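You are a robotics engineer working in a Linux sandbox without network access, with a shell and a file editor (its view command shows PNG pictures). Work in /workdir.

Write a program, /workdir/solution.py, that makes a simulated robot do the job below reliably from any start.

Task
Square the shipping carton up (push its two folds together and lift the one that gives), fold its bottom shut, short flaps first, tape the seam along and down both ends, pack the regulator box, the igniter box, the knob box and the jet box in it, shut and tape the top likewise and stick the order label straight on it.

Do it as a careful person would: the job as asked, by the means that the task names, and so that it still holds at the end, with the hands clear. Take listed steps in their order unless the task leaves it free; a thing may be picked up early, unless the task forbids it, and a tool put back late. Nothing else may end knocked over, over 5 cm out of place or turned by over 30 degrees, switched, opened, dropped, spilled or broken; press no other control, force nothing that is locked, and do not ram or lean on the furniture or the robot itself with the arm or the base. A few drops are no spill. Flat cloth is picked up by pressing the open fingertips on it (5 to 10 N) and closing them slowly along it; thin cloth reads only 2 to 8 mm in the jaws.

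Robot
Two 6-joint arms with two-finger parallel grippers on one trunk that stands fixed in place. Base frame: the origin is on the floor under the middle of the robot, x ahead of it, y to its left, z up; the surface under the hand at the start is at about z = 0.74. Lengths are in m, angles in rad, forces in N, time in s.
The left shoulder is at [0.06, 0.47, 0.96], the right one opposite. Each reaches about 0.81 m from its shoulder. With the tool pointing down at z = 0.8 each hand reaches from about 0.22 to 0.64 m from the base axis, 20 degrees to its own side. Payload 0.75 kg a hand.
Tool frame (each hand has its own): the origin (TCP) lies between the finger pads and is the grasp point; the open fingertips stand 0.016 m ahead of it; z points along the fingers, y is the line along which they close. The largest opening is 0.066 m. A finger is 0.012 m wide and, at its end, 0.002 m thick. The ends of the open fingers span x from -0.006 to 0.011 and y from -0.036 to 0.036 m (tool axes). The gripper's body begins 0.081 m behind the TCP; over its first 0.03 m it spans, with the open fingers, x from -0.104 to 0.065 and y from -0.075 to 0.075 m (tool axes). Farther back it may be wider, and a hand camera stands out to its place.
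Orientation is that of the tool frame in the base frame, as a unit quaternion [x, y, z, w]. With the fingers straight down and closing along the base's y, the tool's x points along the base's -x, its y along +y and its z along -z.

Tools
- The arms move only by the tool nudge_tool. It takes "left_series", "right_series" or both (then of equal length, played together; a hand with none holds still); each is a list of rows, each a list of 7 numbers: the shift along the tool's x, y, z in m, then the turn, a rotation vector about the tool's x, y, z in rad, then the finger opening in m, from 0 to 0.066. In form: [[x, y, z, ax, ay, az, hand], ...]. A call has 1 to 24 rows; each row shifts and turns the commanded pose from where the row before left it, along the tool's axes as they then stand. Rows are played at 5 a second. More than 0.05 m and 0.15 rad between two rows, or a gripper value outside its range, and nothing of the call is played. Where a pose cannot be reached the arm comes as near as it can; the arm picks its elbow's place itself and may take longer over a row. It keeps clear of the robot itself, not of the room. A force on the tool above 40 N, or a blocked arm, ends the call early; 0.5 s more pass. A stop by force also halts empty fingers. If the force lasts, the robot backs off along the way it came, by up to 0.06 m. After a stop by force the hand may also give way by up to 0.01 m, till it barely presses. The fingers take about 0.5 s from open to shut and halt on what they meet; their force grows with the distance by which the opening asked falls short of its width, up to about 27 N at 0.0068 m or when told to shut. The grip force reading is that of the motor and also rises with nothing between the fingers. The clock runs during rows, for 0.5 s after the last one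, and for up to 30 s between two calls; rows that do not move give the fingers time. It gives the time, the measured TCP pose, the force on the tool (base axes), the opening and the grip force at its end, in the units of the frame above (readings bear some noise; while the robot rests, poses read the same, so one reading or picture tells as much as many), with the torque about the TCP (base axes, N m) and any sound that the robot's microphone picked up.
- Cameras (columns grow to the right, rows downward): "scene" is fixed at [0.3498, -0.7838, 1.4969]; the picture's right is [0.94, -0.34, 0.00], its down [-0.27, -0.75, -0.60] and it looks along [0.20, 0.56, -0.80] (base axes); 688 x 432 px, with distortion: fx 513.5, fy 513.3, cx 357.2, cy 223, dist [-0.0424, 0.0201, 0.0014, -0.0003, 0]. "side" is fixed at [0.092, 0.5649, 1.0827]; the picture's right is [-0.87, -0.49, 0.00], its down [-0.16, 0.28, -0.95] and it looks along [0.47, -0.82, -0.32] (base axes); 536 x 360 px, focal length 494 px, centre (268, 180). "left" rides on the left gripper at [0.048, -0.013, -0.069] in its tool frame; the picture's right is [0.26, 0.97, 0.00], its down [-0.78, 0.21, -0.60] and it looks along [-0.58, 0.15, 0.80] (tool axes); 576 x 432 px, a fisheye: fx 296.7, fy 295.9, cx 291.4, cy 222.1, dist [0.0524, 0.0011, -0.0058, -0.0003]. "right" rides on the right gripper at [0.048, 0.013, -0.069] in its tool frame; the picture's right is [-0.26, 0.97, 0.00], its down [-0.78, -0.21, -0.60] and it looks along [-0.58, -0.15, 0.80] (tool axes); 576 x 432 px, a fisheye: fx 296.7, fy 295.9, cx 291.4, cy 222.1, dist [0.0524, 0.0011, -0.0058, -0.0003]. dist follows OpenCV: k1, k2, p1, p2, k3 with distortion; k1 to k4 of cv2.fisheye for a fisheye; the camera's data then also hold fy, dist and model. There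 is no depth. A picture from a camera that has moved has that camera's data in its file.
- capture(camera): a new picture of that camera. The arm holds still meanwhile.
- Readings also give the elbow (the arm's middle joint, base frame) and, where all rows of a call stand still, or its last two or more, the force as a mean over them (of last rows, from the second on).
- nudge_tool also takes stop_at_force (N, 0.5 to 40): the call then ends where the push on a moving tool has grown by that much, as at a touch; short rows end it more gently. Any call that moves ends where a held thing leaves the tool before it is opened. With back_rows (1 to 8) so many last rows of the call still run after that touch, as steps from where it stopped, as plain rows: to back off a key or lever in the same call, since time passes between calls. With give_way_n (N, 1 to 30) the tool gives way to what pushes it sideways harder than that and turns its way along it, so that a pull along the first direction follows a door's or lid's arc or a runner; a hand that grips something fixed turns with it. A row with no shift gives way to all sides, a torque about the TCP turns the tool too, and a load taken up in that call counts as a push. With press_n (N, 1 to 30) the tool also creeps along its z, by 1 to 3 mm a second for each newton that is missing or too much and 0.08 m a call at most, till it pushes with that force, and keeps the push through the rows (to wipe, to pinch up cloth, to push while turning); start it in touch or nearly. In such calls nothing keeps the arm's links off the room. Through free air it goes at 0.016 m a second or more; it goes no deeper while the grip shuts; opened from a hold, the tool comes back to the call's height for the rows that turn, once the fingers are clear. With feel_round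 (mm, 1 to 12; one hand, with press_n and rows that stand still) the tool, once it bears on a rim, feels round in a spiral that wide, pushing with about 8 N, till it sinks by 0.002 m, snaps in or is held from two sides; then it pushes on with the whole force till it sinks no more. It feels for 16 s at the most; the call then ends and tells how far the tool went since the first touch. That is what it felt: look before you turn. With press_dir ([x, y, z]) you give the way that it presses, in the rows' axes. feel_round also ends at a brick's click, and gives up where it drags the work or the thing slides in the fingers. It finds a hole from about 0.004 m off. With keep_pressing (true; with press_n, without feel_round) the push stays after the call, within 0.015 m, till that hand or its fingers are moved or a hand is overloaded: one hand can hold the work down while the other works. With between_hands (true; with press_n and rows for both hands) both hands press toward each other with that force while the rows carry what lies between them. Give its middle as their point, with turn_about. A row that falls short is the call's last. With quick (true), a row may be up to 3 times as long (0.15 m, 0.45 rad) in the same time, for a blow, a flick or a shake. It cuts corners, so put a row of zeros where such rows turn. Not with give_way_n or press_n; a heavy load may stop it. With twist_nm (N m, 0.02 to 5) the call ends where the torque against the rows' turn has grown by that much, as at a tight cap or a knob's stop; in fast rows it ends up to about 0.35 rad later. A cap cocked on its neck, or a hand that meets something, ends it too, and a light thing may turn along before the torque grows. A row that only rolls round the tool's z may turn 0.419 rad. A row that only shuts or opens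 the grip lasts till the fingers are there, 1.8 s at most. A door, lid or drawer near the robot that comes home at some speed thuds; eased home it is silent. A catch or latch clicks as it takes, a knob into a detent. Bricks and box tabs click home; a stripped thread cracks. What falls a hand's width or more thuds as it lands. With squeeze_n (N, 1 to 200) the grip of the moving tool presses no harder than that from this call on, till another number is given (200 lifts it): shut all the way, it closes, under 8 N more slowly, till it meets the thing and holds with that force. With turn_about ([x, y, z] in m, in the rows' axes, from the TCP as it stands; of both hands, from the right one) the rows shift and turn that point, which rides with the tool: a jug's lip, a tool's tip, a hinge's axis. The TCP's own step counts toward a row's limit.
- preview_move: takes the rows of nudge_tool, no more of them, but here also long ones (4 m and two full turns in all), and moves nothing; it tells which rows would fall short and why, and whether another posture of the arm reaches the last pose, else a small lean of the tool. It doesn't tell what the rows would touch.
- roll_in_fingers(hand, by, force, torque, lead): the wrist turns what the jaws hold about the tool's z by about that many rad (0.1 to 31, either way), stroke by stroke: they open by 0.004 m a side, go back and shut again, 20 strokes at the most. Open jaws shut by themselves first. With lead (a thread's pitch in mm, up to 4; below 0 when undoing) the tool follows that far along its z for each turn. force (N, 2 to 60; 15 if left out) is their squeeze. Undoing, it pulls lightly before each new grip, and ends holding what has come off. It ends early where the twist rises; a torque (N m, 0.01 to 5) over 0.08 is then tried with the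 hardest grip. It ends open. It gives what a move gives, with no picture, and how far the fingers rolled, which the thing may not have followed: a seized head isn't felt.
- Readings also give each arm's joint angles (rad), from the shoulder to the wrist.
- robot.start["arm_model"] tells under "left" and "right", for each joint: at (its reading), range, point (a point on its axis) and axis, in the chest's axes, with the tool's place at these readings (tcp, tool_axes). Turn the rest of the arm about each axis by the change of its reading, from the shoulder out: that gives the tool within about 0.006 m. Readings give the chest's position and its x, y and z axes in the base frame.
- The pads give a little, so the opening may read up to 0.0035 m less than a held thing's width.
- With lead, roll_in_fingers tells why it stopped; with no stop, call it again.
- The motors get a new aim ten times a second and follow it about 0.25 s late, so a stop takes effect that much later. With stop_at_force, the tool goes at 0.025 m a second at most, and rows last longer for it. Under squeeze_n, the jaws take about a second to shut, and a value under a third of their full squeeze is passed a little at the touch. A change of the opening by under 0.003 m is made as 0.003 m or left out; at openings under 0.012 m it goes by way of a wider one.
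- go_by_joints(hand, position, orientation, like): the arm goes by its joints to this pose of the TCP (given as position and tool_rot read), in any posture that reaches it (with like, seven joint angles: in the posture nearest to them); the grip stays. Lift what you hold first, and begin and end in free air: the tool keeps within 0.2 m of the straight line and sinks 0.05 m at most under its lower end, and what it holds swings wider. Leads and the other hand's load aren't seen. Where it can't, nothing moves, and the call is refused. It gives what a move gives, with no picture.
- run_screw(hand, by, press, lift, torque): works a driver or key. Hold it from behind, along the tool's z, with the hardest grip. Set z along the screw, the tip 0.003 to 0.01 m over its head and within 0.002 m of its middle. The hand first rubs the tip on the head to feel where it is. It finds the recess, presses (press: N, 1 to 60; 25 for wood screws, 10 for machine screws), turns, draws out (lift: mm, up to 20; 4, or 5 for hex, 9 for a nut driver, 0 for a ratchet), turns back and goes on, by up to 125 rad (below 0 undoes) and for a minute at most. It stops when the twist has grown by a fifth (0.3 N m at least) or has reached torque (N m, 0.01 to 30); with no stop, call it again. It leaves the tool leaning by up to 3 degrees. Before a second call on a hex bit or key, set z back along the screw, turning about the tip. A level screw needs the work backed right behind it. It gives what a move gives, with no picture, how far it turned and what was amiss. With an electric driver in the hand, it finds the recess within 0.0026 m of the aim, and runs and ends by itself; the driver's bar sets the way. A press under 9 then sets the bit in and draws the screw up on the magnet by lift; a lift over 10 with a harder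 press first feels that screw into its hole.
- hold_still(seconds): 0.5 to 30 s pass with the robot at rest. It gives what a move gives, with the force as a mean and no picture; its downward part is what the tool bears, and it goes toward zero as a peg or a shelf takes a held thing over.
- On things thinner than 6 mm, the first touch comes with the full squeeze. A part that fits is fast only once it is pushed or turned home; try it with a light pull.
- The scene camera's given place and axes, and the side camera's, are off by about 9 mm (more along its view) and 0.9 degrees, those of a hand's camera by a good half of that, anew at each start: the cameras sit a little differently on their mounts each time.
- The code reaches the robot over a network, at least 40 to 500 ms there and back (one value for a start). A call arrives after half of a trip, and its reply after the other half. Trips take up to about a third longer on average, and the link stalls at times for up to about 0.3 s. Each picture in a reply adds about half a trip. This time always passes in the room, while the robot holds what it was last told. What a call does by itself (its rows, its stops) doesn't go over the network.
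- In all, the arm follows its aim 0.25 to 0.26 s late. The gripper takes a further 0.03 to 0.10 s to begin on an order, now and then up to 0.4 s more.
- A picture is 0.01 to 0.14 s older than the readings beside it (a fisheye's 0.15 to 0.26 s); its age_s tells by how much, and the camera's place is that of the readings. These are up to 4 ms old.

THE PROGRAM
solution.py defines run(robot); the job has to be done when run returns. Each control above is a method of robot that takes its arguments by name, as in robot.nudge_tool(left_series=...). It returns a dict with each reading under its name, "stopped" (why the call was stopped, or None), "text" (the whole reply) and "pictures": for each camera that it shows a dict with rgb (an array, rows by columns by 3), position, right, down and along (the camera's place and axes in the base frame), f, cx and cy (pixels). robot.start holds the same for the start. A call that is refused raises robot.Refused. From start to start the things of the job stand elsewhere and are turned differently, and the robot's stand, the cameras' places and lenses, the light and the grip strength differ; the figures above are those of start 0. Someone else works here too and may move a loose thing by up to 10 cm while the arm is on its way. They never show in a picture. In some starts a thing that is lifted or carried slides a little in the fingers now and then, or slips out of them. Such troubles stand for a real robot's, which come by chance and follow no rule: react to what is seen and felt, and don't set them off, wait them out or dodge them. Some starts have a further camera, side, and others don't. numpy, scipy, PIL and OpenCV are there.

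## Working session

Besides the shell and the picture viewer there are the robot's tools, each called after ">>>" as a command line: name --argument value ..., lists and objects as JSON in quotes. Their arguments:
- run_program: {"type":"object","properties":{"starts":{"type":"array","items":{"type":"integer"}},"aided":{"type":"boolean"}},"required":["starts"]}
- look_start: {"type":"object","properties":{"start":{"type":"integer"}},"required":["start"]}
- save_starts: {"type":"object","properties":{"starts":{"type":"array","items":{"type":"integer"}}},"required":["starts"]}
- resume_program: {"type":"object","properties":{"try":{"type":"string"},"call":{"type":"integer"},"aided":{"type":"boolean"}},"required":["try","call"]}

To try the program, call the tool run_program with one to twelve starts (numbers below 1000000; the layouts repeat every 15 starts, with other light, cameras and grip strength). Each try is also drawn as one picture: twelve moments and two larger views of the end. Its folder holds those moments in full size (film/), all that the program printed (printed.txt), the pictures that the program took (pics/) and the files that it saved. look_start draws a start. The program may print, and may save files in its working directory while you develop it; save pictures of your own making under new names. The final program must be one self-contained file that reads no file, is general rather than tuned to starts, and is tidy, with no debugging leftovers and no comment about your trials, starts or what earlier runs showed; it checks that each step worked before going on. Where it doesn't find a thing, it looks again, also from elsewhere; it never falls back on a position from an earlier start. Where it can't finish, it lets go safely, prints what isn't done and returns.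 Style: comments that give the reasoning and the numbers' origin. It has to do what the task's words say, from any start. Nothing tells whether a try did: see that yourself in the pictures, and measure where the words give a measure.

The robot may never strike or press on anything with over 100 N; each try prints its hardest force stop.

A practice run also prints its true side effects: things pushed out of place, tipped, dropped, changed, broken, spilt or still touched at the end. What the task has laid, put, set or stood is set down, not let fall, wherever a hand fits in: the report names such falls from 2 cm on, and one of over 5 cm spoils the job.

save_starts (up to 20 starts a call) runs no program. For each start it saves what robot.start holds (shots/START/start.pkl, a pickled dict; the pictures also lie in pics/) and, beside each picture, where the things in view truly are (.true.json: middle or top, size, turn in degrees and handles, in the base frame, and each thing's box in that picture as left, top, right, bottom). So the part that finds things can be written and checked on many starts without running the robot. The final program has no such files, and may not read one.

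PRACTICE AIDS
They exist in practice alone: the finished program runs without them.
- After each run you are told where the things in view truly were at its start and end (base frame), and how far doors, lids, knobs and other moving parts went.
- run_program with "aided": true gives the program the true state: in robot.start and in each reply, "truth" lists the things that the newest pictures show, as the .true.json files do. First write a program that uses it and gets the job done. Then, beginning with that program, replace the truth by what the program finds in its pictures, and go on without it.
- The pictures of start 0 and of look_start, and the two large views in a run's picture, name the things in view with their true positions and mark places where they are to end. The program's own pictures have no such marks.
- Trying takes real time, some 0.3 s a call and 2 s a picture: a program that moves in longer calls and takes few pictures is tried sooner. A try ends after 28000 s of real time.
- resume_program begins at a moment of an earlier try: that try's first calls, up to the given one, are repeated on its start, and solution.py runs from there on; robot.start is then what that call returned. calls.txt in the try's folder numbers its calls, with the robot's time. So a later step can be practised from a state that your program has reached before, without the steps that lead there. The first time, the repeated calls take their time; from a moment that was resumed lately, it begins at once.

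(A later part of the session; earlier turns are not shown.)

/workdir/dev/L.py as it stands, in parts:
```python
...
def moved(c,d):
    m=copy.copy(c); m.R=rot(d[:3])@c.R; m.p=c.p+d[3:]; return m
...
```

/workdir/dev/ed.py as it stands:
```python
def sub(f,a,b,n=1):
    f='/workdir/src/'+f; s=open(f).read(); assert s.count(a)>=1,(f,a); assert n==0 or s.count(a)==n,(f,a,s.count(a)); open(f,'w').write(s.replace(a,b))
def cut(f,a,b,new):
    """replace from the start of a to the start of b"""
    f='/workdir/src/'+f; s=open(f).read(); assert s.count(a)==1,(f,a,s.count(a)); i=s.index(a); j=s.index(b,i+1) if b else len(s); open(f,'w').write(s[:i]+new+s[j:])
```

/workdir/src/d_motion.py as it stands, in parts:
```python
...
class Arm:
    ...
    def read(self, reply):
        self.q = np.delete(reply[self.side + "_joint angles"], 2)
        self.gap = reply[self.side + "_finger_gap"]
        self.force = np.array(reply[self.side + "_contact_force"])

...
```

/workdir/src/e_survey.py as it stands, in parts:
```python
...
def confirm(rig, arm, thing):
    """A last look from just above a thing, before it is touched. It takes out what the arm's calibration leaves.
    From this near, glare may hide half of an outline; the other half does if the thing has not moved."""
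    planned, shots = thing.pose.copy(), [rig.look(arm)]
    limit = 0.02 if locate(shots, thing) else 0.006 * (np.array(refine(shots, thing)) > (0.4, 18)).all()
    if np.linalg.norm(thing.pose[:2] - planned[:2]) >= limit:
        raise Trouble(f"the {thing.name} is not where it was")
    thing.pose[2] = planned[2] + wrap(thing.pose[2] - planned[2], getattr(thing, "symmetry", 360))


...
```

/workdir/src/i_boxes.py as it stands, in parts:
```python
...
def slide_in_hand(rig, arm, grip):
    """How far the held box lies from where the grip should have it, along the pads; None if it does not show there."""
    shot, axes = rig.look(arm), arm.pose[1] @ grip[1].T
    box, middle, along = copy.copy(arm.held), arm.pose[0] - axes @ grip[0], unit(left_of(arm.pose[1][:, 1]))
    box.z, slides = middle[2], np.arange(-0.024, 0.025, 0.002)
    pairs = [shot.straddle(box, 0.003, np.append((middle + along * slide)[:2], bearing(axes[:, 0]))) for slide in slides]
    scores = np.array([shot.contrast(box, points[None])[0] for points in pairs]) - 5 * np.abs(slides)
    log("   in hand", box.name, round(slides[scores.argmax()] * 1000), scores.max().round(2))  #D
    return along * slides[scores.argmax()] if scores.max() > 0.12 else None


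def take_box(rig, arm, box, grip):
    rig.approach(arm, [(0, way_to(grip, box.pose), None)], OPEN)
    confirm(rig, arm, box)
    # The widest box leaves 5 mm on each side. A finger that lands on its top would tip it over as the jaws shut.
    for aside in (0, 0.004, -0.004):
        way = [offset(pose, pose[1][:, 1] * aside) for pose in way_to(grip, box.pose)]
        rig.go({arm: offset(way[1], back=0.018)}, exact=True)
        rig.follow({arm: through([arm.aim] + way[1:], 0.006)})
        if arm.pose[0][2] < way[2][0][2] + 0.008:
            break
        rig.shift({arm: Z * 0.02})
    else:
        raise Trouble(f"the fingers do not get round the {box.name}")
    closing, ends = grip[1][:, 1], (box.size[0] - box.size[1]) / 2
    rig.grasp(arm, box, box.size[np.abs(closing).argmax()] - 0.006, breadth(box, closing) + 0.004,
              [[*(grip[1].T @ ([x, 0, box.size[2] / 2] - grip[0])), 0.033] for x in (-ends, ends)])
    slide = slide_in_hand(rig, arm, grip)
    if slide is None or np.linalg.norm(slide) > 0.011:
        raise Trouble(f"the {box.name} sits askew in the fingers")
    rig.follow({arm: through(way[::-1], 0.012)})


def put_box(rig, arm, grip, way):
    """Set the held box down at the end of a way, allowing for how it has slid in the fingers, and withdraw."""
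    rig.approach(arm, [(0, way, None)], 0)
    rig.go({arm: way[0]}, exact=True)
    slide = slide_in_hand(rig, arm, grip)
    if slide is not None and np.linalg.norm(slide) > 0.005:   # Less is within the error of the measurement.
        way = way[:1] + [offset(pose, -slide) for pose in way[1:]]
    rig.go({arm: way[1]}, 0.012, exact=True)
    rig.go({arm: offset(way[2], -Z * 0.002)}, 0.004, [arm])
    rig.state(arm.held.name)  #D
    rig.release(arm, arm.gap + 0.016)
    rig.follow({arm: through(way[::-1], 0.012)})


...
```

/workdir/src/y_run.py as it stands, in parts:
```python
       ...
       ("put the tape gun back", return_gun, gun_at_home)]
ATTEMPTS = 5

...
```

```bash
cd /workdir; python3 - <<'E'
exec(open('/workdir/dev/ed.py').read())
sub('e_survey.py','''From this near, glare may hide half of an outline; the other half does if the thing has not moved."""''',
 '''From this near, glare may hide two thirds of an outline; the rest does if the thing has not moved."""''')
sub('e_survey.py',"> (0.4, 18)).all()","> (0.25, 12)).all()")
f='i_boxes.py'
sub(f,'''along the pads; None if it does not show there."""''','''along the pads.
    In the hand's own shadow its edges may not show; the jaws' opening then has to vouch for the grip."""''')
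sub(f,"return along * slides[scores.argmax()] if scores.max() > 0.12 else None","return along * slides[scores.argmax()] * (scores.max() > 0.12)")
sub(f,'''    slide = slide_in_hand(rig, arm, grip)
    if slide is None or np.linalg.norm(slide) > 0.011:
''','''    if np.linalg.norm(slide_in_hand(rig, arm, grip)) > 0.011:
''')
sub(f,"if slide is not None and np.linalg.norm(slide) > 0.005:","if np.linalg.norm(slide) > 0.005:")
sub('y_run.py',"ATTEMPTS = 5","ATTEMPTS = 8")
E
cat src/g_flaps.py src/j_label.py; cat dev/build
```

```text
# ------------------------------------------------------------ folding flaps
# A flap bent to an angle comes back to about 0.7 of it less 19 degrees. The empty carton slides
# at a touch, so opposite flaps are always folded together, the left hand taking those at +t and +v.

def short_flap_pose(carton, arm, angle, radius, roll, across=0.0):
    """The hand with its outer fingertip behind its short flap, 'radius' from the hinge."""
    out = carton.t * arm.sign
    point = carton.at(0.119 * arm.sign, across * arm.sign, -0.005) + (Z * cos(angle) - out * sin(angle)) * radius
    return arm.eased(tipped(point, frame(-out * sin(roll) - Z * cos(roll), out, carton.v), arm.grip, out))


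def long_flap_axes(carton, arm, roll, lean):
    """The hands lean apart along the seam, and by 'roll' away from it."""
    out, side = carton.v * arm.sign, carton.t * arm.sign
    return frame(-out * sin(roll) - (Z * cos(lean) + side * sin(lean)) * cos(roll), out, -side)


def long_flap_pose(carton, arm, angle, radius, roll=10, lean=35, stagger=1):
    """The hand with its outer fingertip behind its long flap. Staggered along the seam, the hands can pass each other."""
    out = carton.v * arm.sign
    point = carton.at(stagger * (0.03 * arm.sign - 0.018), 0.087 * arm.sign, -0.002) + (Z * cos(angle) - out * sin(angle)) * radius
    return arm.eased(tipped(point, long_flap_axes(carton, arm, roll, lean), arm.grip, out))


def sweep(rig, arms, pose, first, last):
    """Lead hands through pose(arm, angle) from one angle to another."""
    angles = np.linspace(first, last, int(abs(last - first) / 4) + 2)
    rig.follow({arm: [pose(arm, angle) for angle in angles] for arm in arms}, arms)
    rig.state(last)  #D


def hover(rig, arms, pose, angles, gap):
    """Bring hands down to the first of their poses, in postures that reach them all."""
    for arm in arms:
        arm.grip = gap
        poses = [pose(arm, angle) for angle in angles]
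        rig.approach(arm, [(0, [arm.eased(offset(poses[0], Z * 0.06))] + poses, None)], gap)
    rig.go({arm: pose(arm, angles[0]) for arm in arms}, exact=True)


def fold_short_flaps(rig):
    """Fold both short flaps in. Going down between the long flaps they square the tube;
    where it is askew, they are pushed nearer to its sharp corners, which helps."""
    carton = rig.things["carton"]
    last = {rig.left: 120, rig.right: 100 if carton.upright else 120}   # The goods lie under the right one.

    def pose(arm, angle):
        angle = min(angle, last[arm])
        return short_flap_pose(carton, arm, angle, np.interp(angle, (90, 120), (0.066, 0.04)),
                               np.interp(angle, (80, 125), (30, 15)), (carton.pose[3] - 90) * 0.001)

    hover(rig, rig.arms, pose, range(-12, 121, 11), 0.04)
    sweep(rig, rig.arms, pose, -10, 50)
    sweep(rig, rig.arms, pose, 50, 120)
    sweep(rig, rig.arms, pose, 120, 45)
    rig.go({arm: arm.eased(offset(arm.aim, Z * 0.05)) for arm in rig.arms})
    carton.pose[[3, 5, 7]] = 90, 0.7 * last[rig.left] - 19, 0.7 * last[rig.right] - 19


def crease_short_flaps(rig, arms):
    """Pinch short flaps back against the inside of their walls. They then stay down by themselves."""
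    carton = rig.things["carton"]

    def pose(arm, depth):
        out = carton.t * arm.sign
        point = carton.at(0.132 * arm.sign, -0.015, -0.005 - depth)
        return arm.eased(tipped(point, frame(-out * sin(5) - Z * cos(5), out, carton.v), arm.grip, out))

    hover(rig, arms, pose, (-0.045, 0.035), 0.064)
    for gap, depth in ((0.064, 0.035), (0.045, 0.035), (0.03, 0.035), (0.02, 0.035), (0.014, 0.035), (0.064, 0.035), (0.064, -0.09)):
        for arm in arms:
            arm.grip = gap
        rig.go({arm: pose(arm, depth) for arm in arms}, 0.002 if gap < 0.064 else 0.006, arms)
        rig.state(gap)  #D
    carton.pose[[6 - arm.sign for arm in arms]] = 87


def shut_short_flaps(rig):
    fold_short_flaps(rig)
    crease_short_flaps(rig, [rig.left] if rig.things["carton"].upright else rig.arms)


def short_flaps_in(rig):
    """Seen from its end of the carton, a short flap that has stayed up fills the gap between the long ones with card."""
    carton = rig.things["carton"]
    folded = carton.altered([5, 7], (87, 51 if carton.upright else 87))
    carton, _ = examine(rig, folded)
    for arm in rig.arms:
        index, shot = 6 - arm.sign, rig.view(arm, carton.at(0.27 * arm.sign, -0.02, 0.09), carton.at(0.1 * arm.sign, 0, 0.02))
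        down, up = (shot.silhouette(shot.pixels(carton.altered(index, angle).rim())) for angle in (folded.pose[index], 5))
        share = shot.colour("card")[up > down].sum() / ((up > down).sum() + 100)
        log("   flap", index, round(share, 2), (up > down).sum())  #D
        carton.pose[index] = 5 if share > 0.5 else folded.pose[index]
    return carton.pose[[5, 7]].min() > 30


def splay_long_flaps(rig):
    """Bend the long flaps outward, to make room for the hand that packs. Pushes in one line do not turn the carton."""
    carton = rig.things["carton"]

    def pose(arm, angle):
        return long_flap_pose(carton, arm, angle, 0.062, 0, 25, 0)

    hover(rig, rig.arms, pose, range(14, -60, -12), 0)
    sweep(rig, rig.arms, pose, 14, -58)
    sweep(rig, rig.arms, pose, -58, -5)
    rig.shift({arm: Z * 0.08 for arm in rig.arms})
    carton.pose[[4, 6]] = -22


def long_flaps_out(rig):
    carton = rig.things["carton"]
    return examine(rig, carton.altered([4, 6], -22), carton.altered([4, 6], 0))[0].pose[[4, 6]].max() < -10


def fold_long_flaps(rig):
    """Fold the long flaps over the short ones, and leave the left hand holding both down."""
    carton, (left, right) = rig.things["carton"], rig.arms
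    # The fingertips come down just outside the flaps' edges, and to 24 mm below them.
    folds = {arm: min(carton.pose[5 - arm.sign], 0) for arm in rig.arms}
    starts = {arm: np.array([FLAP * cos(fold) - 0.022, FLAP * sin(fold) - 0.013]) for arm, fold in folds.items()}
    first = min(map(bearing, starts.values()))

    def pose(arm, angle):
        start = bearing(starts[arm])
        radius = np.interp(angle, (start, 0, 40, 90), (np.linalg.norm(starts[arm]), 0.066, 0.066, 0.053))
        return long_flap_pose(carton, arm, max(angle, start), radius)

    def holding_down(arm, up):
        return arm.eased(tipped(carton.at(-0.072, -0.045, up), long_flap_axes(carton, arm, 0, 45)))

    def holding_shut(arm, up):
        return tipped(carton.at(0.012, 0.004, up), long_flap_axes(carton, arm, 0, 35))

    if carton.pose[[4, 6]].min() > 80:   # A faulty strip of tape holds them already.
        hover(rig, [left], holding_shut, (0.02, -0.016), OPEN)
        return rig.go({left: holding_shut(left, -0.016)}, 0.008, [left])
    if carton.upright:
        # The right short flap cannot be creased over the goods. So the right hand holds it down on them until
        # the first long flap lies on it. Either hand's push keeps the carton from sliding under the other's.
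        hover(rig, [right], holding_down, (0.06, -0.04), 0)
        rig.go({right: holding_down(right, -0.04)}, 0.006, [right])
        rig.state()  #D
        for arm in rig.arms:
            hover(rig, [arm], pose, np.linspace(first, 98, 12), 0)
            sweep(rig, [arm], pose, first + 4, 98)
            if arm is left:
                rig.go({right: offset(right.aim, Z * 0.06, 0.06)}, 0.01)
                carton.pose[[4, 7]] = 90
    else:
        hover(rig, rig.arms, pose, np.linspace(first, 98, 12), 0.04)
        sweep(rig, rig.arms, pose, first + 4, 40)
        sweep(rig, rig.arms, pose, 40, 98)
    for left.grip, roll in ((0.02, 10), (0.04, 10), (OPEN, 10), (OPEN, 0))[2 * (not carton.upright):]:
        rig.go({left: long_flap_pose(carton, left, 98, 0.053, roll)}, 0.004, [left])
    rig.go({right: offset(right.aim, Z * 0.03, 0.08)})
    rig.go({left: holding_shut(left, -0.016)}, 0.008, [left])
    rig.state()  #D
    carton.pose[4:] = 90
# ---------------------------------------------------------------- the label

def label_pose(point, course, pitch, side):
    """The left fingertips at a point, one over the other, pointing along a heading and down by 'pitch'."""
    return tipped(point, frame(heading(course) * cos(pitch) - Z * sin(pitch), Z * side))


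def stick_label(rig):
    """Pinch the end that sticks out of the feeder, and lay the label beside the seam, parallel to it."""
    carton, label, (left, right) = rig.things["carton"], rig.things["label"], rig.arms
    sight(rig, left, label)
    target, u = carton.at(0, 0.044), -carton.t

    def taking(slant, side):
        a = label.axes[:, 0]
        end = label_pose(label.centre - a * (LABEL_HALF[0] - 0.016) - Z * 0.002, label.pose[2] + slant, 15, side)
        return [offset(end, Z * 0.08, 0.06), offset(end, -Z * 0.007, 0.05), end, offset(end, Z * 0.03 - a * 0.03), offset(end, Z * 0.13 - a * 0.06)]

    def laying(slant, side):
        # The label droops by 30 degrees, so its far end lands first; the hand then draws it out flat.
        return [label_pose(target - u * back + Z * up, bearing(u) + slant, 22, side)
                for up, back in ((0.11, 0.026), (0.05, 0.026), (0.025, 0.036), (0.008, 0.04))]

    def dab(along, across, up, axes=None):
        return tipped(target + u * along + carton.v * across + Z * up, pressing if axes is None else axes)

    options = []
    for slant, side in product((0, -15, 15, -30, -45, -60), (1, -1)):
        room = min(clearance(hand_balls(pose, 0.03)[:len(BODY)], rig.faces(label)) for pose in taking(slant, side))
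        options.append((abs(slant) / 100 + 100 * max(0, 0.015 - room), taking(slant, side) + laying(slant, side), (slant, side)))
    rolls = {roll: frame(-Z + carton.v * 0.6 - u * 0.15, turn(Z, roll) @ u) for roll in (0, -30, 30, 180, 150, -150)}
    pressing = rig.approach(right, [(abs(sin(roll)), [dab(0.06, -0.05, 0.14, R), dab(0.04, 0.022, 0, R), dab(-0.05, 0.022, 0, R)], R)
                                    for roll, R in rolls.items()], 0)
    how = rig.approach(left, options, 0.03)
    log("label", how)  #D
    way = taking(*how)
    rig.go({left: way[1]}, exact=True)
    rig.go({left: way[2]}, 0.008, exact=True)
    rig.jaws({left: 0})
    rig.follow({left: through(way[2:], 0.006)})
    way = laying(*how)
    rig.go({left: way[0]}, exact=True)
    rig.go({left: way[1]}, 0.01, exact=True)
    rig.follow({left: through(way[1:], 0.005)}, [left])
    rig.go({right: dab(0.04, 0, 0.03)}, exact=True)
    rig.go({right: dab(0.04, 0, -0.015)}, 0.005, [right])
    rig.jaws({left: 0.008})
    away = -heading(bearing(u) + how[0])
    rig.follow({left: through([left.aim] + [offset(left.aim, away * far + Z * up) for far, up in ((0.02, 0), (0.06, 0.01), (0.12, 0.08))], 0.005)})
    for along, across in product((0.04, 0, -0.042), (-0.022, 0.022)):
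        rig.follow({right: through([right.aim, offset(right.aim, Z * 0.03), dab(along, across, 0.015), dab(along, across, -0.015)], 0.008)}, [right])
    rig.shift({right: Z * 0.1})
    rig.state()  #D


def labelled(rig):
    """Whether the label lies on the carton's top, within 5 degrees of straight. If it is still in the feeder, it is tried again."""
    carton, _ = examine(rig, rig.things["carton"])
    stuck = Thing("label", "paper", label_shape, [*carton.at(0, 0.044)[:2], carton.pose[2]], carton.at()[2])
    shot = rig.view(rig.left, stuck.centre + [-0.06, 0.06, 0.22], stuck.centre)
    if not locate([shot], stuck) or np.linalg.norm(stuck.centre - carton.at()) > 0.1:
        return False
    askew = abs(wrap(stuck.pose[2] - carton.pose[2], 180))
    log("askew", askew)  #D
    if askew > 5:
        print(f"The label is {askew:.0f} degrees off straight; it cannot be lifted again.")
    return True


#!/bin/bash
# build [extra files]: development build with debug lines
cd /workdir; cat src/[a-y]_*.py "$@" > solution.py; python3 -m py_compile solution.py
```

```bash
cd /workdir; cat src/h_tape.py; cat src/a_head.py
```

```text
# ------------------------------------------------------------------- taping

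SWING_SPOT = np.array([0.48, -0.53, 0])   # where the gun is turned round, clear of the carton and the table's edge
GUN_SPOT = np.array([0.5, -0.56, 10])     # place and heading at which a fallen gun is laid down anew
AIMING = (-0.11, 0.045, -14)              # where the roller is shown to the left camera

# The right hand on the gun's handle, close to the head, in the gun's axes. Its slant keeps
# it off the roll, and keeps the wrist from coming straight in the middle of the seam.
GUN_GRIP = np.array([-0.04, -0.016, -0.004]), frame([sin(36), 0, -cos(36)], -Y)


def gun_axes(carton, lean):
    """The gun hanging head down over the seam and leaning forward."""
    a, b = -Z * cos(lean) - carton.t * sin(lean), Z * sin(lean) - carton.t * cos(lean)
    return np.column_stack([a, b, np.cross(a, b)])


def roller_pose(carton, grip, along, up, lean, aside=0.0, heel=0.0):
    """The hand's pose that brings the gun's roller to a place on the seam."""
    G = turn(carton.t, heel) @ gun_axes(carton, lean)
    return carton.at(along, aside, up) + G @ (grip[0] - ROLLER), G @ grip[1]


def gun_way(place):
    """From the gun at rest to the gun hanging ready. It is stood on its head (193 mm from the grip) before
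    it is lifted: held level, it would twist in the fingers."""
    def raised(point, pitch, course, up):
        return level(point, TABLE + 0.193 * sin(pitch) + 0.025 * cos(pitch) + up), turn(Z, course) @ turn(Y, pitch) @ GUN_GRIP[1]

    start, last = level(place) + turn(Z, place[2]) @ GUN_GRIP[0], COURSE + 90
    return ([raised(start + (SWING_SPOT - start) * s, 50 * s, place[2] + (30 - place[2]) * s, 0.008 * (s > 0))
             for s in np.linspace(0, 1, 11)],
            [raised(SWING_SPOT, np.interp(course, (110, last), (50, 90)), course, np.interp(course, (30, 50), (0.008, 0.06)))
             for course in np.linspace(30, last, 16)])


def find_gun(rig):
    """Look at the gun from above. If it has slipped from the hand, it may lie anywhere on the right of the table, any way up."""
    gun, shots = rig.things["tape gun"], []
    for eye, target, roll in VIEWS["right"]:
        if gun:
            eye, target = gun.handle(-0.02) + [-0.07, 0, 0.3], gun.handle(-0.02)
        shots.append(rig.view(rig.right, np.array(eye), level(target, TABLE), roll * (len(shots) > 0)))
        guesses = [Gun(lie, swing=180) for lie in GUN_RESTS]
        merits = [merit(find(shots, guess, (0.2, 0.8, -0.85, -0.15))) for guess in guesses]
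        expected, gun = gun, guesses[np.argmax(merits)] if max(merits) else None
        log("   gun search", np.round(merits), gun and gun.pose, rig.now.get("red tape gun"))  #D
        if gun and expected and gun.roll == expected.roll and np.linalg.norm(gun.handle(-0.09) - expected.handle(-0.09)) < 0.04:
            rig.things["tape gun"] = gun
            return gun
    raise Trouble("the tape gun is not to be seen")


def tipping_ways(gun):
    """Ways to tip a gun that stands on edge onto its side, best hub up. Beyond 25 degrees it goes by itself."""
    ahead, start = gun.axes[:, 0], gun.handle(-0.09)
    for lean, sense, jaw in product((0, 15, -15, 30, -30), (1, -1), (1, -1)):
        R, edge = frame(ahead * sin(lean) - Z * cos(lean), left_of(ahead) * jaw), level(start, TABLE) - left_of(ahead) * sense * 0.018
        poses = [(edge + M @ (start - edge), M @ R) for M in (turn(ahead, sense * tip) for tip in (0, 15, 30, 45))]
        yield abs(lean) / 60 + 0.3 * (sense * gun.roll > 0), poses


def laying_ways(gun):
    """Ways to bring a gun that lies on either side to GUN_SPOT. Held by the end of its handle, 0.27 from the head, it swings
    in the jaws until it hangs. Lowered with its head dragging, it lies down to whichever side the hand leads it."""
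    ahead, out, start, end = gun.axes[:, 0], heading(GUN_SPOT[2]), gun.handle(-0.12), Gun().altered(..., GUN_SPOT).handle(-0.12)
    least = wrap(GUN_SPOT[2] + gun.roll - gun.pose[2])
    # Outward and upward from the grip's last place, and the hand's lean, which first swings the head outward.
    down = (0.1, 0.28, -15), (0.2, 0.28, 30), (0.14, 0.255, 30), (0.06, 0.228, 25), (0, 0.19, 20), (-0.015, 0.137, 15), (0, 0, 0)
    for lean, run, jaw, swing in product((0, 15, -15, 30, -30), (0.1, 0.2, 0), (1, -1), (least, least - np.copysign(360, least))):
        def axes(lean, swing=0, jaw=jaw):
            return turn(Z, swing) @ frame(ahead * sin(lean) - Z * cos(lean), left_of(ahead) * jaw)

        top, over = start + ahead * run + Z * 0.28, end + out * 0.1 + Z * 0.28
        poses = [(start, axes(lean)), (start + Z * 0.14, axes(lean))]
        poses += [(top + (over - top) * s, axes(lean * (1 - s), swing * s)) for s in np.linspace(0, 1, 7)]
        poses += [(end + out * along + Z * up, axes(slant * cos(gun.roll), swing)) for along, up, slant in down]
        yield abs(lean) / 60 + abs(run - 0.1) + abs(swing) / 360, poses


def drag_gun(rig, gun):
    """Pull a fallen gun into the open, with the fingertips pressed on the far side of its roll."""
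    arm, pull = rig.right, level(SWING_SPOT - gun.handle(-0.06))
    top = gun.centre + gun.axes @ gun.lie @ HUB - unit(pull) * 0.022 + Z * (0.025 + 0.025 * abs(sin(gun.roll)))

    def pose(arm, key):
        return arm.eased(tipped(top + pull * key[0] + Z * key[1], frame(-Z, left_of(pull), -X)))

    keys = (0, 0.015), (0, -0.03), (0.8, -0.02), (0.8, 0.07)
    hover(rig, [arm], pose, keys, 0)
    rig.follow({arm: through([pose(arm, key) for key in keys], 0.007)}, [arm])
    log("   lay drag", rig.now.get("red tape gun"))  #D
    gun.pose[:2] += 0.8 * pull[:2]


def lay_gun(rig, gun):
    """Bring a fallen gun a step nearer to lying hub up at GUN_SPOT."""
    arm, others, on_edge = rig.right, rig.faces(gun)[1:], abs(gun.roll) == 90
    options = [(cost, [offset(poses[0], Z * 0.12)] + poses, poses) for cost, poses in (tipping_ways if on_edge else laying_ways)(gun)
               if clearance(np.vstack([hand_balls(pose, 0.05) for pose in poses]), others) > 0.005]
    try:
        poses = rig.approach(arm, options, 0.05)
    except Trouble:
        return drag_gun(rig, gun)
    rig.go({arm: offset(poses[0], Z * 0.05)}, exact=True)
    rig.go({arm: poses[0]}, 0.01, exact=True)
    rig.grasp(arm, gun, 0.015, 0.036)
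    rig.follow({arm: through(poses, 0.01, 0.08)}, [arm])
    rig.release(arm, 0.05)
    rig.go({arm: offset(arm.aim, Z * 0.02, 0.1)})
    log("   lay", rig.now.get("red tape gun"))  #D
    if not on_edge:
        rig.things["tape gun"] = Gun().altered(..., GUN_SPOT)


def fetch_gun(rig):
    """Take the gun and let it hang ready over SWING_SPOT. That needs it hub up, pointing away and clear of the carton."""
    arm = rig.right
    for _ in range(6):
        gun = find_gun(rig)
        lift, swing = gun_way(gun.pose)
        poses = [offset(lift[0], Z * 0.12)] + lift + swing + [roller_pose(rig.things["carton"], GUN_GRIP, *AIMING)]
        if gun.roll == 0 and abs(gun.pose[2] - 15) < 35 and gun.pose[1] < -0.38 and arm.postures(through(poses, 0.03, 0.15)):
            break
        lay_gun(rig, gun)
    else:
        raise Trouble("the tape gun cannot be laid ready")
    rig.approach(arm, [(0, poses, None)], 0.05)
    gun.swing = 20   # From this near, only the round hub may show.
    confirm(rig, arm, gun)
    lift, swing = gun_way(gun.pose)
    rig.go({arm: offset(lift[0], Z * 0.05)}, exact=True)
    rig.go({arm: lift[0]}, 0.01, exact=True)
    rig.grasp(arm, gun, 0.015, 0.036)
    if rig.gun_home is None:
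        rig.gun_home = gun.pose.copy()
    rig.follow({arm: through(lift, 0.012, 0.06)}, [arm])
    rig.follow({arm: through(swing, 0.02, 0.1)})


def stow_gun(rig):
    """Lay the gun back where it was first taken from."""
    arm = rig.right
    lift, swing = gun_way(rig.gun_home)
    rig.go({arm: (level(swing[-1][0], arm.aim[0][2]), swing[-1][1])}, 0.03)
    rig.follow({arm: through([arm.aim] + swing[::-1], 0.02, 0.1)})
    rig.follow({arm: through(lift[::-1], 0.012, 0.06)}, [arm])
    rig.release(arm, 0.05)
    rig.things["tape gun"].pose = rig.gun_home.copy()
    rig.go({arm: offset(arm.aim, Z * 0.08, 0.05)})


def gun_at_home(rig):
    gun = find_gun(rig)
    miss = gun.pose - rig.gun_home
    log("gun home", miss)  #D
    return gun.roll == 0 and np.linalg.norm(miss[:2]) < 0.035 and abs(wrap(miss[2])) < 20


def return_gun(rig):
    if not gun_at_home(rig):
        fetch_gun(rig)
        stow_gun(rig)


def gun_miss(shot, carton, along, up, lean):
    """From a picture taken along the seam: how far the roller lies beside the seam and above
    the place that it was sent to, and by what angle (rad) the gun hangs over to that side."""
    steps = np.arange(-60, 61)[:, None, None] * 0.001

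    def tape_round(spot):
        middle = carton.at(along, 0, up) + gun_axes(carton, lean) @ (spot - ROLLER)
        return sample(shot.colour("tape"), shot.pixels(middle + steps * carton.v + steps.swapaxes(0, 1) * Z))

    # The tape round the roller is 48 mm wide, with other colours beside it and below.
    band = np.pad(np.ones((49, 19), np.float32), ((6, 6), (6, 0)))
    match = cv2.matchTemplate(tape_round(ROLLER - Y * 0.008), band, cv2.TM_CCOEFF_NORMED)
    i, j = np.unravel_index(match.argmax(), match.shape)
    roll = tape_round(np.array([0.062, -0.036, 0]))[:, 50:70].mean(1) > 0.5   # its face, 80 mm above the roller
    if match.max() < 0.5 or not 30 < roll.sum() < 65:
        raise Trouble("the gun is not over the seam")
    # The seam is the one dark line on the top.
    top = carton.at(along + 0.045) + steps[35:86] * carton.v + steps[40:81].swapaxes(0, 1) * carton.t
    bright = sample(shot.tone, shot.pixels(top))[..., 2].mean(1)
    dip = (bright[:-10] + bright[10:]) / 2 - bright[5:-5]
    seam = (dip.argmax() - 20) * (dip.max() > 0.08)
    log("   roller", i - 30, j - 42, "seam", seam, "tilt", np.degrees((i + 30 - np.flatnonzero(roll).mean()) / 80).round(1), match.max().round(2), roll.sum(), dip.max().round(2))  #D
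    return (i - 30 - seam) * 0.001, (j - 42) * 0.001, (i + 30 - np.flatnonzero(roll).mean()) / 80


def aim_gun(rig):
    """The gun turns and slides in the fingers, and its tape takes only within 15 mm of the seam and about 5 degrees
    of straight. So the camera of the hand that holds the flaps measures it. Returns the true grip."""
    carton, (left, right), grip = rig.things["carton"], rig.arms, GUN_GRIP
    rig.go({right: (level(right.aim[0], roller_pose(carton, grip, *AIMING)[0][2]), right.aim[1])})
    for _ in range(4):
        rig.go({right: roller_pose(carton, grip, *AIMING)}, exact=True)
        aside, up, tilt = gun_miss(rig.look(left), carton, *AIMING)
        M = rot(-Y * tilt)
        grip = ROLLER + M @ (grip[0] - ROLLER + X * up + Z * aside), M @ grip[1]
        rig.held = grip; rig.state()  #D
        if np.hypot(aside, up) < 0.006 and abs(tilt) < 0.04:
            break
    return grip


def run_tape(rig, grip):
    """One stroke: up the far end wall, along the seam and down the near end wall, where the blade cuts.
    The left hand holds the flaps until the tape does, and then keeps the carton from sliding.
    Tape that takes is heard to rip off the roll. Returns whether it was laid in one piece."""
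    carton, (left, right) = rig.things["carton"], rig.arms

    def roll(*keys, step=0.006):
        rig.heard = ""
        rig.follow({right: through([right.aim] + [roller_pose(carton, grip, *key) for key in keys], step, 0.05)}, [right])
        rig.state(keys[-1])  #D
        return rig.heard

    def steady(across, up):
        away = carton.t * cos(63) + carton.v * sin(63)
        return tipped(carton.at(0, across, up), frame(-Z - away, left_of(away), Z))

    roll((-0.15, 0.03, -22), step=0.012)
    rig.go({right: roller_pose(carton, grip, -0.15, -0.038, -26)}, 0.012, exact=True)
    # The roller meets an end wall 0.1355 from the middle. Pressed there, it sags by 0.8 of what it is aimed beyond.
    for along in (-0.104, -0.094, -0.084):
        sag = 0.8 * (along + 0.127)
        if "rip" in roll((along, sag - 0.048, -26)):
            break
    far = roll((along + 0.003, sag - 0.006, -26))
    # Pressed on the top, the hand gives way by 5 mm and 2.5 degrees toward the far side.
    give = -0.004, 2.5
    # The roller passes the corners in the air: pressed over them, it would twist the gun in the fingers.
    top = roll((-0.142, 0, -24), (-0.136, 0.022, -18), (-0.107, 0.022, -10), (-0.107, -0.003, -8, *give))
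    top += roll((-0.05, -0.003, 2, *give))
    if "rip" not in far or "snap" in top:
        raise Trouble("the tape has not taken")
    rig.shift({left: Z * 0.065})
    left.grip = 0
    rig.go({left: steady(0.062, 0.02)}, exact=True)
    rig.go({left: steady(0.062, -0.026)}, 0.006, [left])
    top += roll((0.02, -0.003, 8, *give))
    top += roll((0.112, -0.003, 18, *give))
    top += roll((0.12, 0.022, 22), (0.146, 0.016, 42), (0.15, -0.008, 58))
    rig.go({left: steady(0.012, -0.028)}, 0.01, [left])   # In line with the push, so that the carton does not turn.
    # Pressed on the wall, the gun turns in the jaws and forces them open: by 3 mm, and its blade would cut too soon.
    near, gap = "", right.gap
    for along in np.arange(0.112, 0.08, -0.006):
        near += roll((along, -0.006, 58), step=0.004)
        if right.gap > gap + 0.0016 or along < 0.101 and "rip" in near:
            break
    near += roll((along, -0.016, 58))
    tail = roll((along, -0.033, 58))
    roll((0.14, -0.042, 48), (0.155, -0.046, 20), (0.165, -0.046, 8))
    roll((0.24, -0.046, 8))
    log("stroke", *[h.replace("heard:", "") + " |" for h in (far, top, near, tail)], round(along, 3), round(right.gap - gap, 4))  #D
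    return "rip" in near + tail and "snap" not in top + near


def ready_gun(rig):
    """Fetch and aim the gun. If it slips from the hand, the left one goes on holding the flaps while it is taken up again."""
    for _ in range(2):
        try:
            fetch_gun(rig)
            rig.save("gun")  #D
            return aim_gun(rig)
        except Trouble as trouble:
            if rig.right.held:
                raise
            print(f"Mishap with the tape gun: {trouble}")
            log("MISHAP gun", trouble)  #D
            rig.back_off(rig.right)
    raise Trouble("the tape gun is not in the hand")


def seal(rig):
    """Fold the long flaps and tape them. Whatever happens meanwhile, the gun goes back to its place."""
    carton, (left, right), rig.strip_whole = rig.things["carton"], rig.arms, False
    fold_long_flaps(rig)
    before = carton.centre
    locate([rig.view(right, carton.at(-0.24, -0.1, 0.24), carton.centre)], carton)
    if np.linalg.norm(carton.centre - before) > 0.025:
        raise Trouble("the carton has slid from under the hand")
    rig.shift({left: -Z * 0.012}, touching=[left])
    try:
        rig.strip_whole = run_tape(rig, ready_gun(rig))
    finally:
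        rig.shift({left: Z * 0.1 + carton.v * 0.05})
        rig.rest(left)
        if right.held:
            rig.shift({right: Z * 0.12 - carton.v * 0.05})
            stow_gun(rig)


def tape_along(shots, line, across):
    """The share of a line's points that are taped. Glare changes the tape's colour, so it is told by being unlike
    the card on both sides: bare card differs by under 0.02, tape in one shot or another by over 0.08."""
    unlike = []
    for shot in shots:
        pixels = shot.pixels(line + np.array([-0.054, -0.048, -0.042, -0.011, 0.006, 0.011, 0.042, 0.048, 0.054])[:, None, None] * across)
        one, middle, other = sample(shot.tone, pixels)[..., :2].reshape(3, 3, -1, 2).mean(1)
        unlike.append(np.linalg.norm([one - middle, other - middle], axis=-1).min(0) * (sample(shot.tone, pixels)[..., 2].min(0) > -1.8))
    return (np.max(unlike, axis=0) > 0.045).mean()


def sealed(rig):
    """Whether one strip of tape is seen along the whole seam and 30 mm or more down both end walls."""
    carton = rig.things["carton"]
    carton, shots = examine(rig, carton.altered(slice(4, 8), 90), carton.altered(slice(4, 8), (50, 90, 50, 90)))
    shares = [tape_along(shots, np.linspace(carton.at(-0.116), carton.at(0.116)), carton.v)]
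    for arm in rig.arms:
        shot = rig.view(arm, carton.at(0.27 * arm.sign, -0.02, 0.11), carton.at(0.1 * arm.sign))
        shares.append(tape_along([shot], np.linspace(*(carton.at(0.1235 * arm.sign, 0, up) for up in (-0.01, -0.03))), carton.v))
    log("taped", np.round(shares, 2), rig.strip_whole)  #D
    return rig.strip_whole and min(shares) > 0.7
"""Erect a shipping carton, tape its bottom, pack four boxes, tape its top and label it.

Lengths are in m. Angles are in degrees wherever a helper such as heading() or
turn() takes them; joint angles and rotation vectors are in rad.
"""
import copy
import re
from contextlib import suppress
from functools import partial
from itertools import product

import cv2
import numpy as np
from scipy.spatial.transform import Rotation
import pickle, glob, time, os, sys  #D
np.set_printoptions(precision=3, suppress=True, linewidth=200)  #D
LOG = []  #D
def log(*a):  #D
    if not LOG: LOG.append(open('log.txt', 'w'))  #D
    print(*a, file=LOG[0], flush=True)  #D

X, Y, Z = np.eye(3)
TABLE = 0.74


class Trouble(Exception):
    """A step cannot be done or did not work."""


# ---------------------------------------------------------------- geometry

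def unit(v):
    return np.asarray(v, float) / np.linalg.norm(v)


def cos(deg):
    return np.cos(np.radians(deg))


def sin(deg):
    return np.sin(np.radians(deg))


def heading(deg):
    return np.array([cos(deg), sin(deg), 0.0])


def bearing(v):
    return np.degrees(np.arctan2(v[1], v[0]))


def wrap(deg, period=360):
    return (deg + period / 2) % period - period / 2


def level(p, z=0.0):
    return np.array([p[0], p[1], z])


def left_of(v):
    return np.array([-v[1], v[0], 0.0])


def rot(w):
    return cv2.Rodrigues(np.asarray(w, float))[0]


def turn(axis, deg):
    return rot(axis * np.radians(deg))


def rotvec(R):
    return Rotation.from_matrix(R).as_rotvec()


def frame(along, closing, bulge=np.zeros(3)):
    """Tool axes with the fingers pointing 'along' and shutting along 'closing'.
    With 'bulge', the hand's bulky side (the depth camera, on its -x) is turned that way."""
    z = unit(along)
    y = unit(closing - z * (closing @ z))
    if np.cross(y, z) @ bulge > 0:
        y = -y
    return np.column_stack([np.cross(y, z), y, z])


def tipped(point, R, gap=0.0, side=np.zeros(3)):
    """Tool pose that puts the fingertips (16 mm ahead of the TCP) at a point.
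    With open jaws and a 'side', it is the tip of the finger on that side."""
    return point - R @ [0, np.sign(R[:, 1] @ side) * gap / 2, 0.016], R


def offset(pose, shift=0.0, back=0.0):
    """A pose shifted, and drawn back along the fingers."""
    return pose[0] + shift - pose[1][:, 2] * back, pose[1]


def between(a, b, step=0.02, twist=0.09, count=None):
    """Evenly spaced poses after pose a, up to pose b."""
    w = rotvec(a[1].T @ b[1])
    count = count or int(max(1, np.ceil(np.linalg.norm(b[0] - a[0]) / step), np.ceil(np.linalg.norm(w) / twist)))
    return [(a[0] + (b[0] - a[0]) * s, a[1] @ rot(w * s)) for s in np.arange(1, count + 1) / count]


def through(poses, step=0.02, twist=0.09):
    return [poses[0]] + [p for a, b in zip(poses, poses[1:]) for p in between(a, b, step, twist)]


def cuboid(low, high):
    """The six faces of a box, as corners (6, 4, 3)."""
    corners = np.array([[(low, high)[i >> k & 1][k] for k in range(3)] for i in range(8)], float)
    return corners[[[0, 1, 3, 2], [4, 5, 7, 6], [0, 1, 5, 4], [2, 3, 7, 6], [0, 2, 6, 4], [1, 3, 7, 5]]]


# -------------------------------------------------------------- kinematics
# Link lengths, the upper arm's bend and the joint ranges are those of
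# robot.start["arm_model"]. The third of the seven joint readings never moves
# and is left out; the left arm mirrors the right one.

UPPER, FORE, HAND, BEND = 0.3058, 0.3000, 0.1997, 0.196
SHOULDER = {"left": np.array([0.06, 0.47, 0.96]), "right": np.array([0.06, -0.47, 0.96])}
MIRROR = {"left": np.array([-1, 1, 1, -1, 1, -1.0]), "right": np.ones(6)}
RANGE = np.array([[-3.054, 3.054], [-1.815, 1.222], [0.035, 3.106], [-3.054, 3.054], [-1.833, 2.199], [-3.054, 3.054]])
FLANGE = np.column_stack([-Z, Y, X])


def links(side, q):
    """Elbow, wrist, TCP and tool axes at joint angles q."""
    q = q * MIRROR[side]
    R = rot(Z * q[0])
    elbow = SHOULDER[side] + R @ rot(Y * (q[1] + BEND))[:, 2] * UPPER
    R = R @ rot(Y * (q[1] + q[2] - np.pi / 2))
    wrist = elbow + R[:, 0] * FORE
    R = R @ rot(X * q[3]) @ rot(Y * q[4]) @ rot(X * q[5])
    return elbow, wrist, wrist + R[:, 0] * HAND, R @ FLANGE


def forward(side, q):
    return links(side, q)[2:]


def inverse(side, pose):
    """The elbow-up postures that reach a pose: none, or one for each way the wrist can bend."""
    w = pose[0] - pose[1][:, 2] * HAND - SHOULDER[side]
    d = np.linalg.norm(w)
    if not 0.1 < d < UPPER + FORE - 0.001:
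        return []
    q1 = np.arctan2(w[1], w[0])
    q2 = np.arccos(w[2] / d) - np.arccos((UPPER**2 + d * d - FORE**2) / (2 * UPPER * d)) - BEND
    q3 = np.pi + BEND - np.arccos((UPPER**2 + FORE**2 - d * d) / (2 * UPPER * FORE))
    M = (rot(Z * q1) @ rot(Y * (q2 + q3 - np.pi / 2))).T @ pose[1] @ FLANGE.T
    found = [np.array([q1, q2, q3, np.arctan2(s * M[1, 0], -s * M[2, 0]), s * np.arccos(np.clip(M[0, 0], -1, 1)),
                       np.arctan2(s * M[0, 1], s * M[0, 2])]) * MIRROR[side] for s in (1, -1)]
    return [q for q in found if np.all((q > RANGE[:, 0]) & (q < RANGE[:, 1]))]


def nearest(side, pose, q):
    return min(inverse(side, pose), key=lambda k: np.abs(k - q).sum(), default=None)


def advance(side, q, pose, splits=4):
    """The posture in which the hand arrives at a pose by the straight way from posture q; None if it would have to jump."""
    end = nearest(side, pose, q)
    if end is None or np.abs(end - q).max() < 0.5:
        return end
    if splits:
        q = advance(side, q, between(forward(side, q), pose, count=2)[0], splits - 1)
        return None if q is None else advance(side, q, pose, splits - 1)
    return None
```

```bash
cd /workdir; dev/cfg None 99 dev/all.py; cat dev/all.py | head -30; cat dev/sum; grep -h "^board" runs/10[039]_*/log.txt | awk '{print $NF}' | sort -n | head -3
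```

```text
_debug = Rig.debug  #D
def debug2(s, r):  #D
    old = dict(s.truth); _debug(s, r); out = []  #D
    for k, v in s.now.items():  #D
        o = old.get(k)  #D
        if not o: continue  #D
        if "now" in v:  #D
            if abs(v["now"] - o["now"]) > 6: out.append(f"{''.join(w[0] for w in k.split())} {o['now']:.0f}>{v['now']:.0f}")  #D
        elif "centre" in v and "inside" not in k and ("gun" not in k or not s.right.held) and "rack" not in k and "nut" not in k and (np.linalg.norm(np.subtract(v["centre"], o["centre"])) > 0.004): out.append(f"{k} {(np.subtract(v['centre'], o['centre']) * 1000).round()} {wrap(v['yaw'] - o['yaw']):.0f}")  #D
    if out: log("      ~", round(s.clock), "; ".join(out))  #D
Rig.debug = debug2  #D
from scipy.optimize import least_squares  #D
def gshow(rig, tag=''):  #D
    T = rig.truth; g = rig.now.get('red tape gun')
    if not g or 'left wall' not in T: return log('   gun unseen', tag)
    GG = getattr(rig,'held',None) or GUN_GRIP; R0 = rig.right.pose[1] @ GG[1].T; c = np.array(g['centre']); hv = np.array(g['handles'][0]) - c
    def res(w):
        M = rot(w) @ R0; return np.r_[(M @ [-0.0932, -0.0181, 0] - hv) * 1000, (np.degrees(np.arccos(M[2, 2])) - g['tilt']) * 2, (M[:, 1] - R0[:, 1]) * 30]
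    M = rot(least_squares(res, np.zeros(3)).x) @ R0
    a, b = np.array(T['left wall']['centre']), np.array(T['right wall']['centre']); t = unit(level(a - b)); ca = rig.things['carton']
    t = t * np.sign(t @ ca.t); P = c + M @ ROLLER - level((a + b) / 2, ca.at()[2]); v = -left_of(t)
    P2 = rig.right.pose[0] + R0 @ (ROLLER - GG[0]) - ca.at()
    log('   gun', tag, 'roller', (np.array([P @ t, P @ v, P[2]]) * 1000).round(), 'believed', (np.array([P2 @ ca.t, P2 @ ca.v, P2[2]]) * 1000).round(), 'lean', round(np.degrees(np.arctan2(-M[:, 0] @ t, -M[2, 0]))), 'tilt', round(-np.degrees(M[2,2]),1), 'yaw', round(np.degrees(M[:,2] @ t),1), 'twist', np.degrees(rotvec(R0.T @ M)).round(), 'F', rig.right.force.round())
_state = Rig.state
def state2(s, tag=''):
    _state(s, tag)
    if s.right.grip == 0 and s.right.gap > 0.012: gshow(s)
Rig.state = state2
#!/bin/bash
# sum RUN : mishaps of all starts of a run
cd /workdir; for d in runs/$1_*; do echo "== $d"; RUN=$(basename $d) dev/lg "STEP|MISHAP|AGAIN|TROUBLE|stroke|taped|askew|NO CHAIN|SAVED" 130 | awk '/^STEP/{s=$2; next} /^SAVED/{if($2!="gun")c=$2"@"$5; else g=$5; next} {print "[" s " from " c "] " $0}'; done
0.57099444
0.5734644
0.5873754
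```

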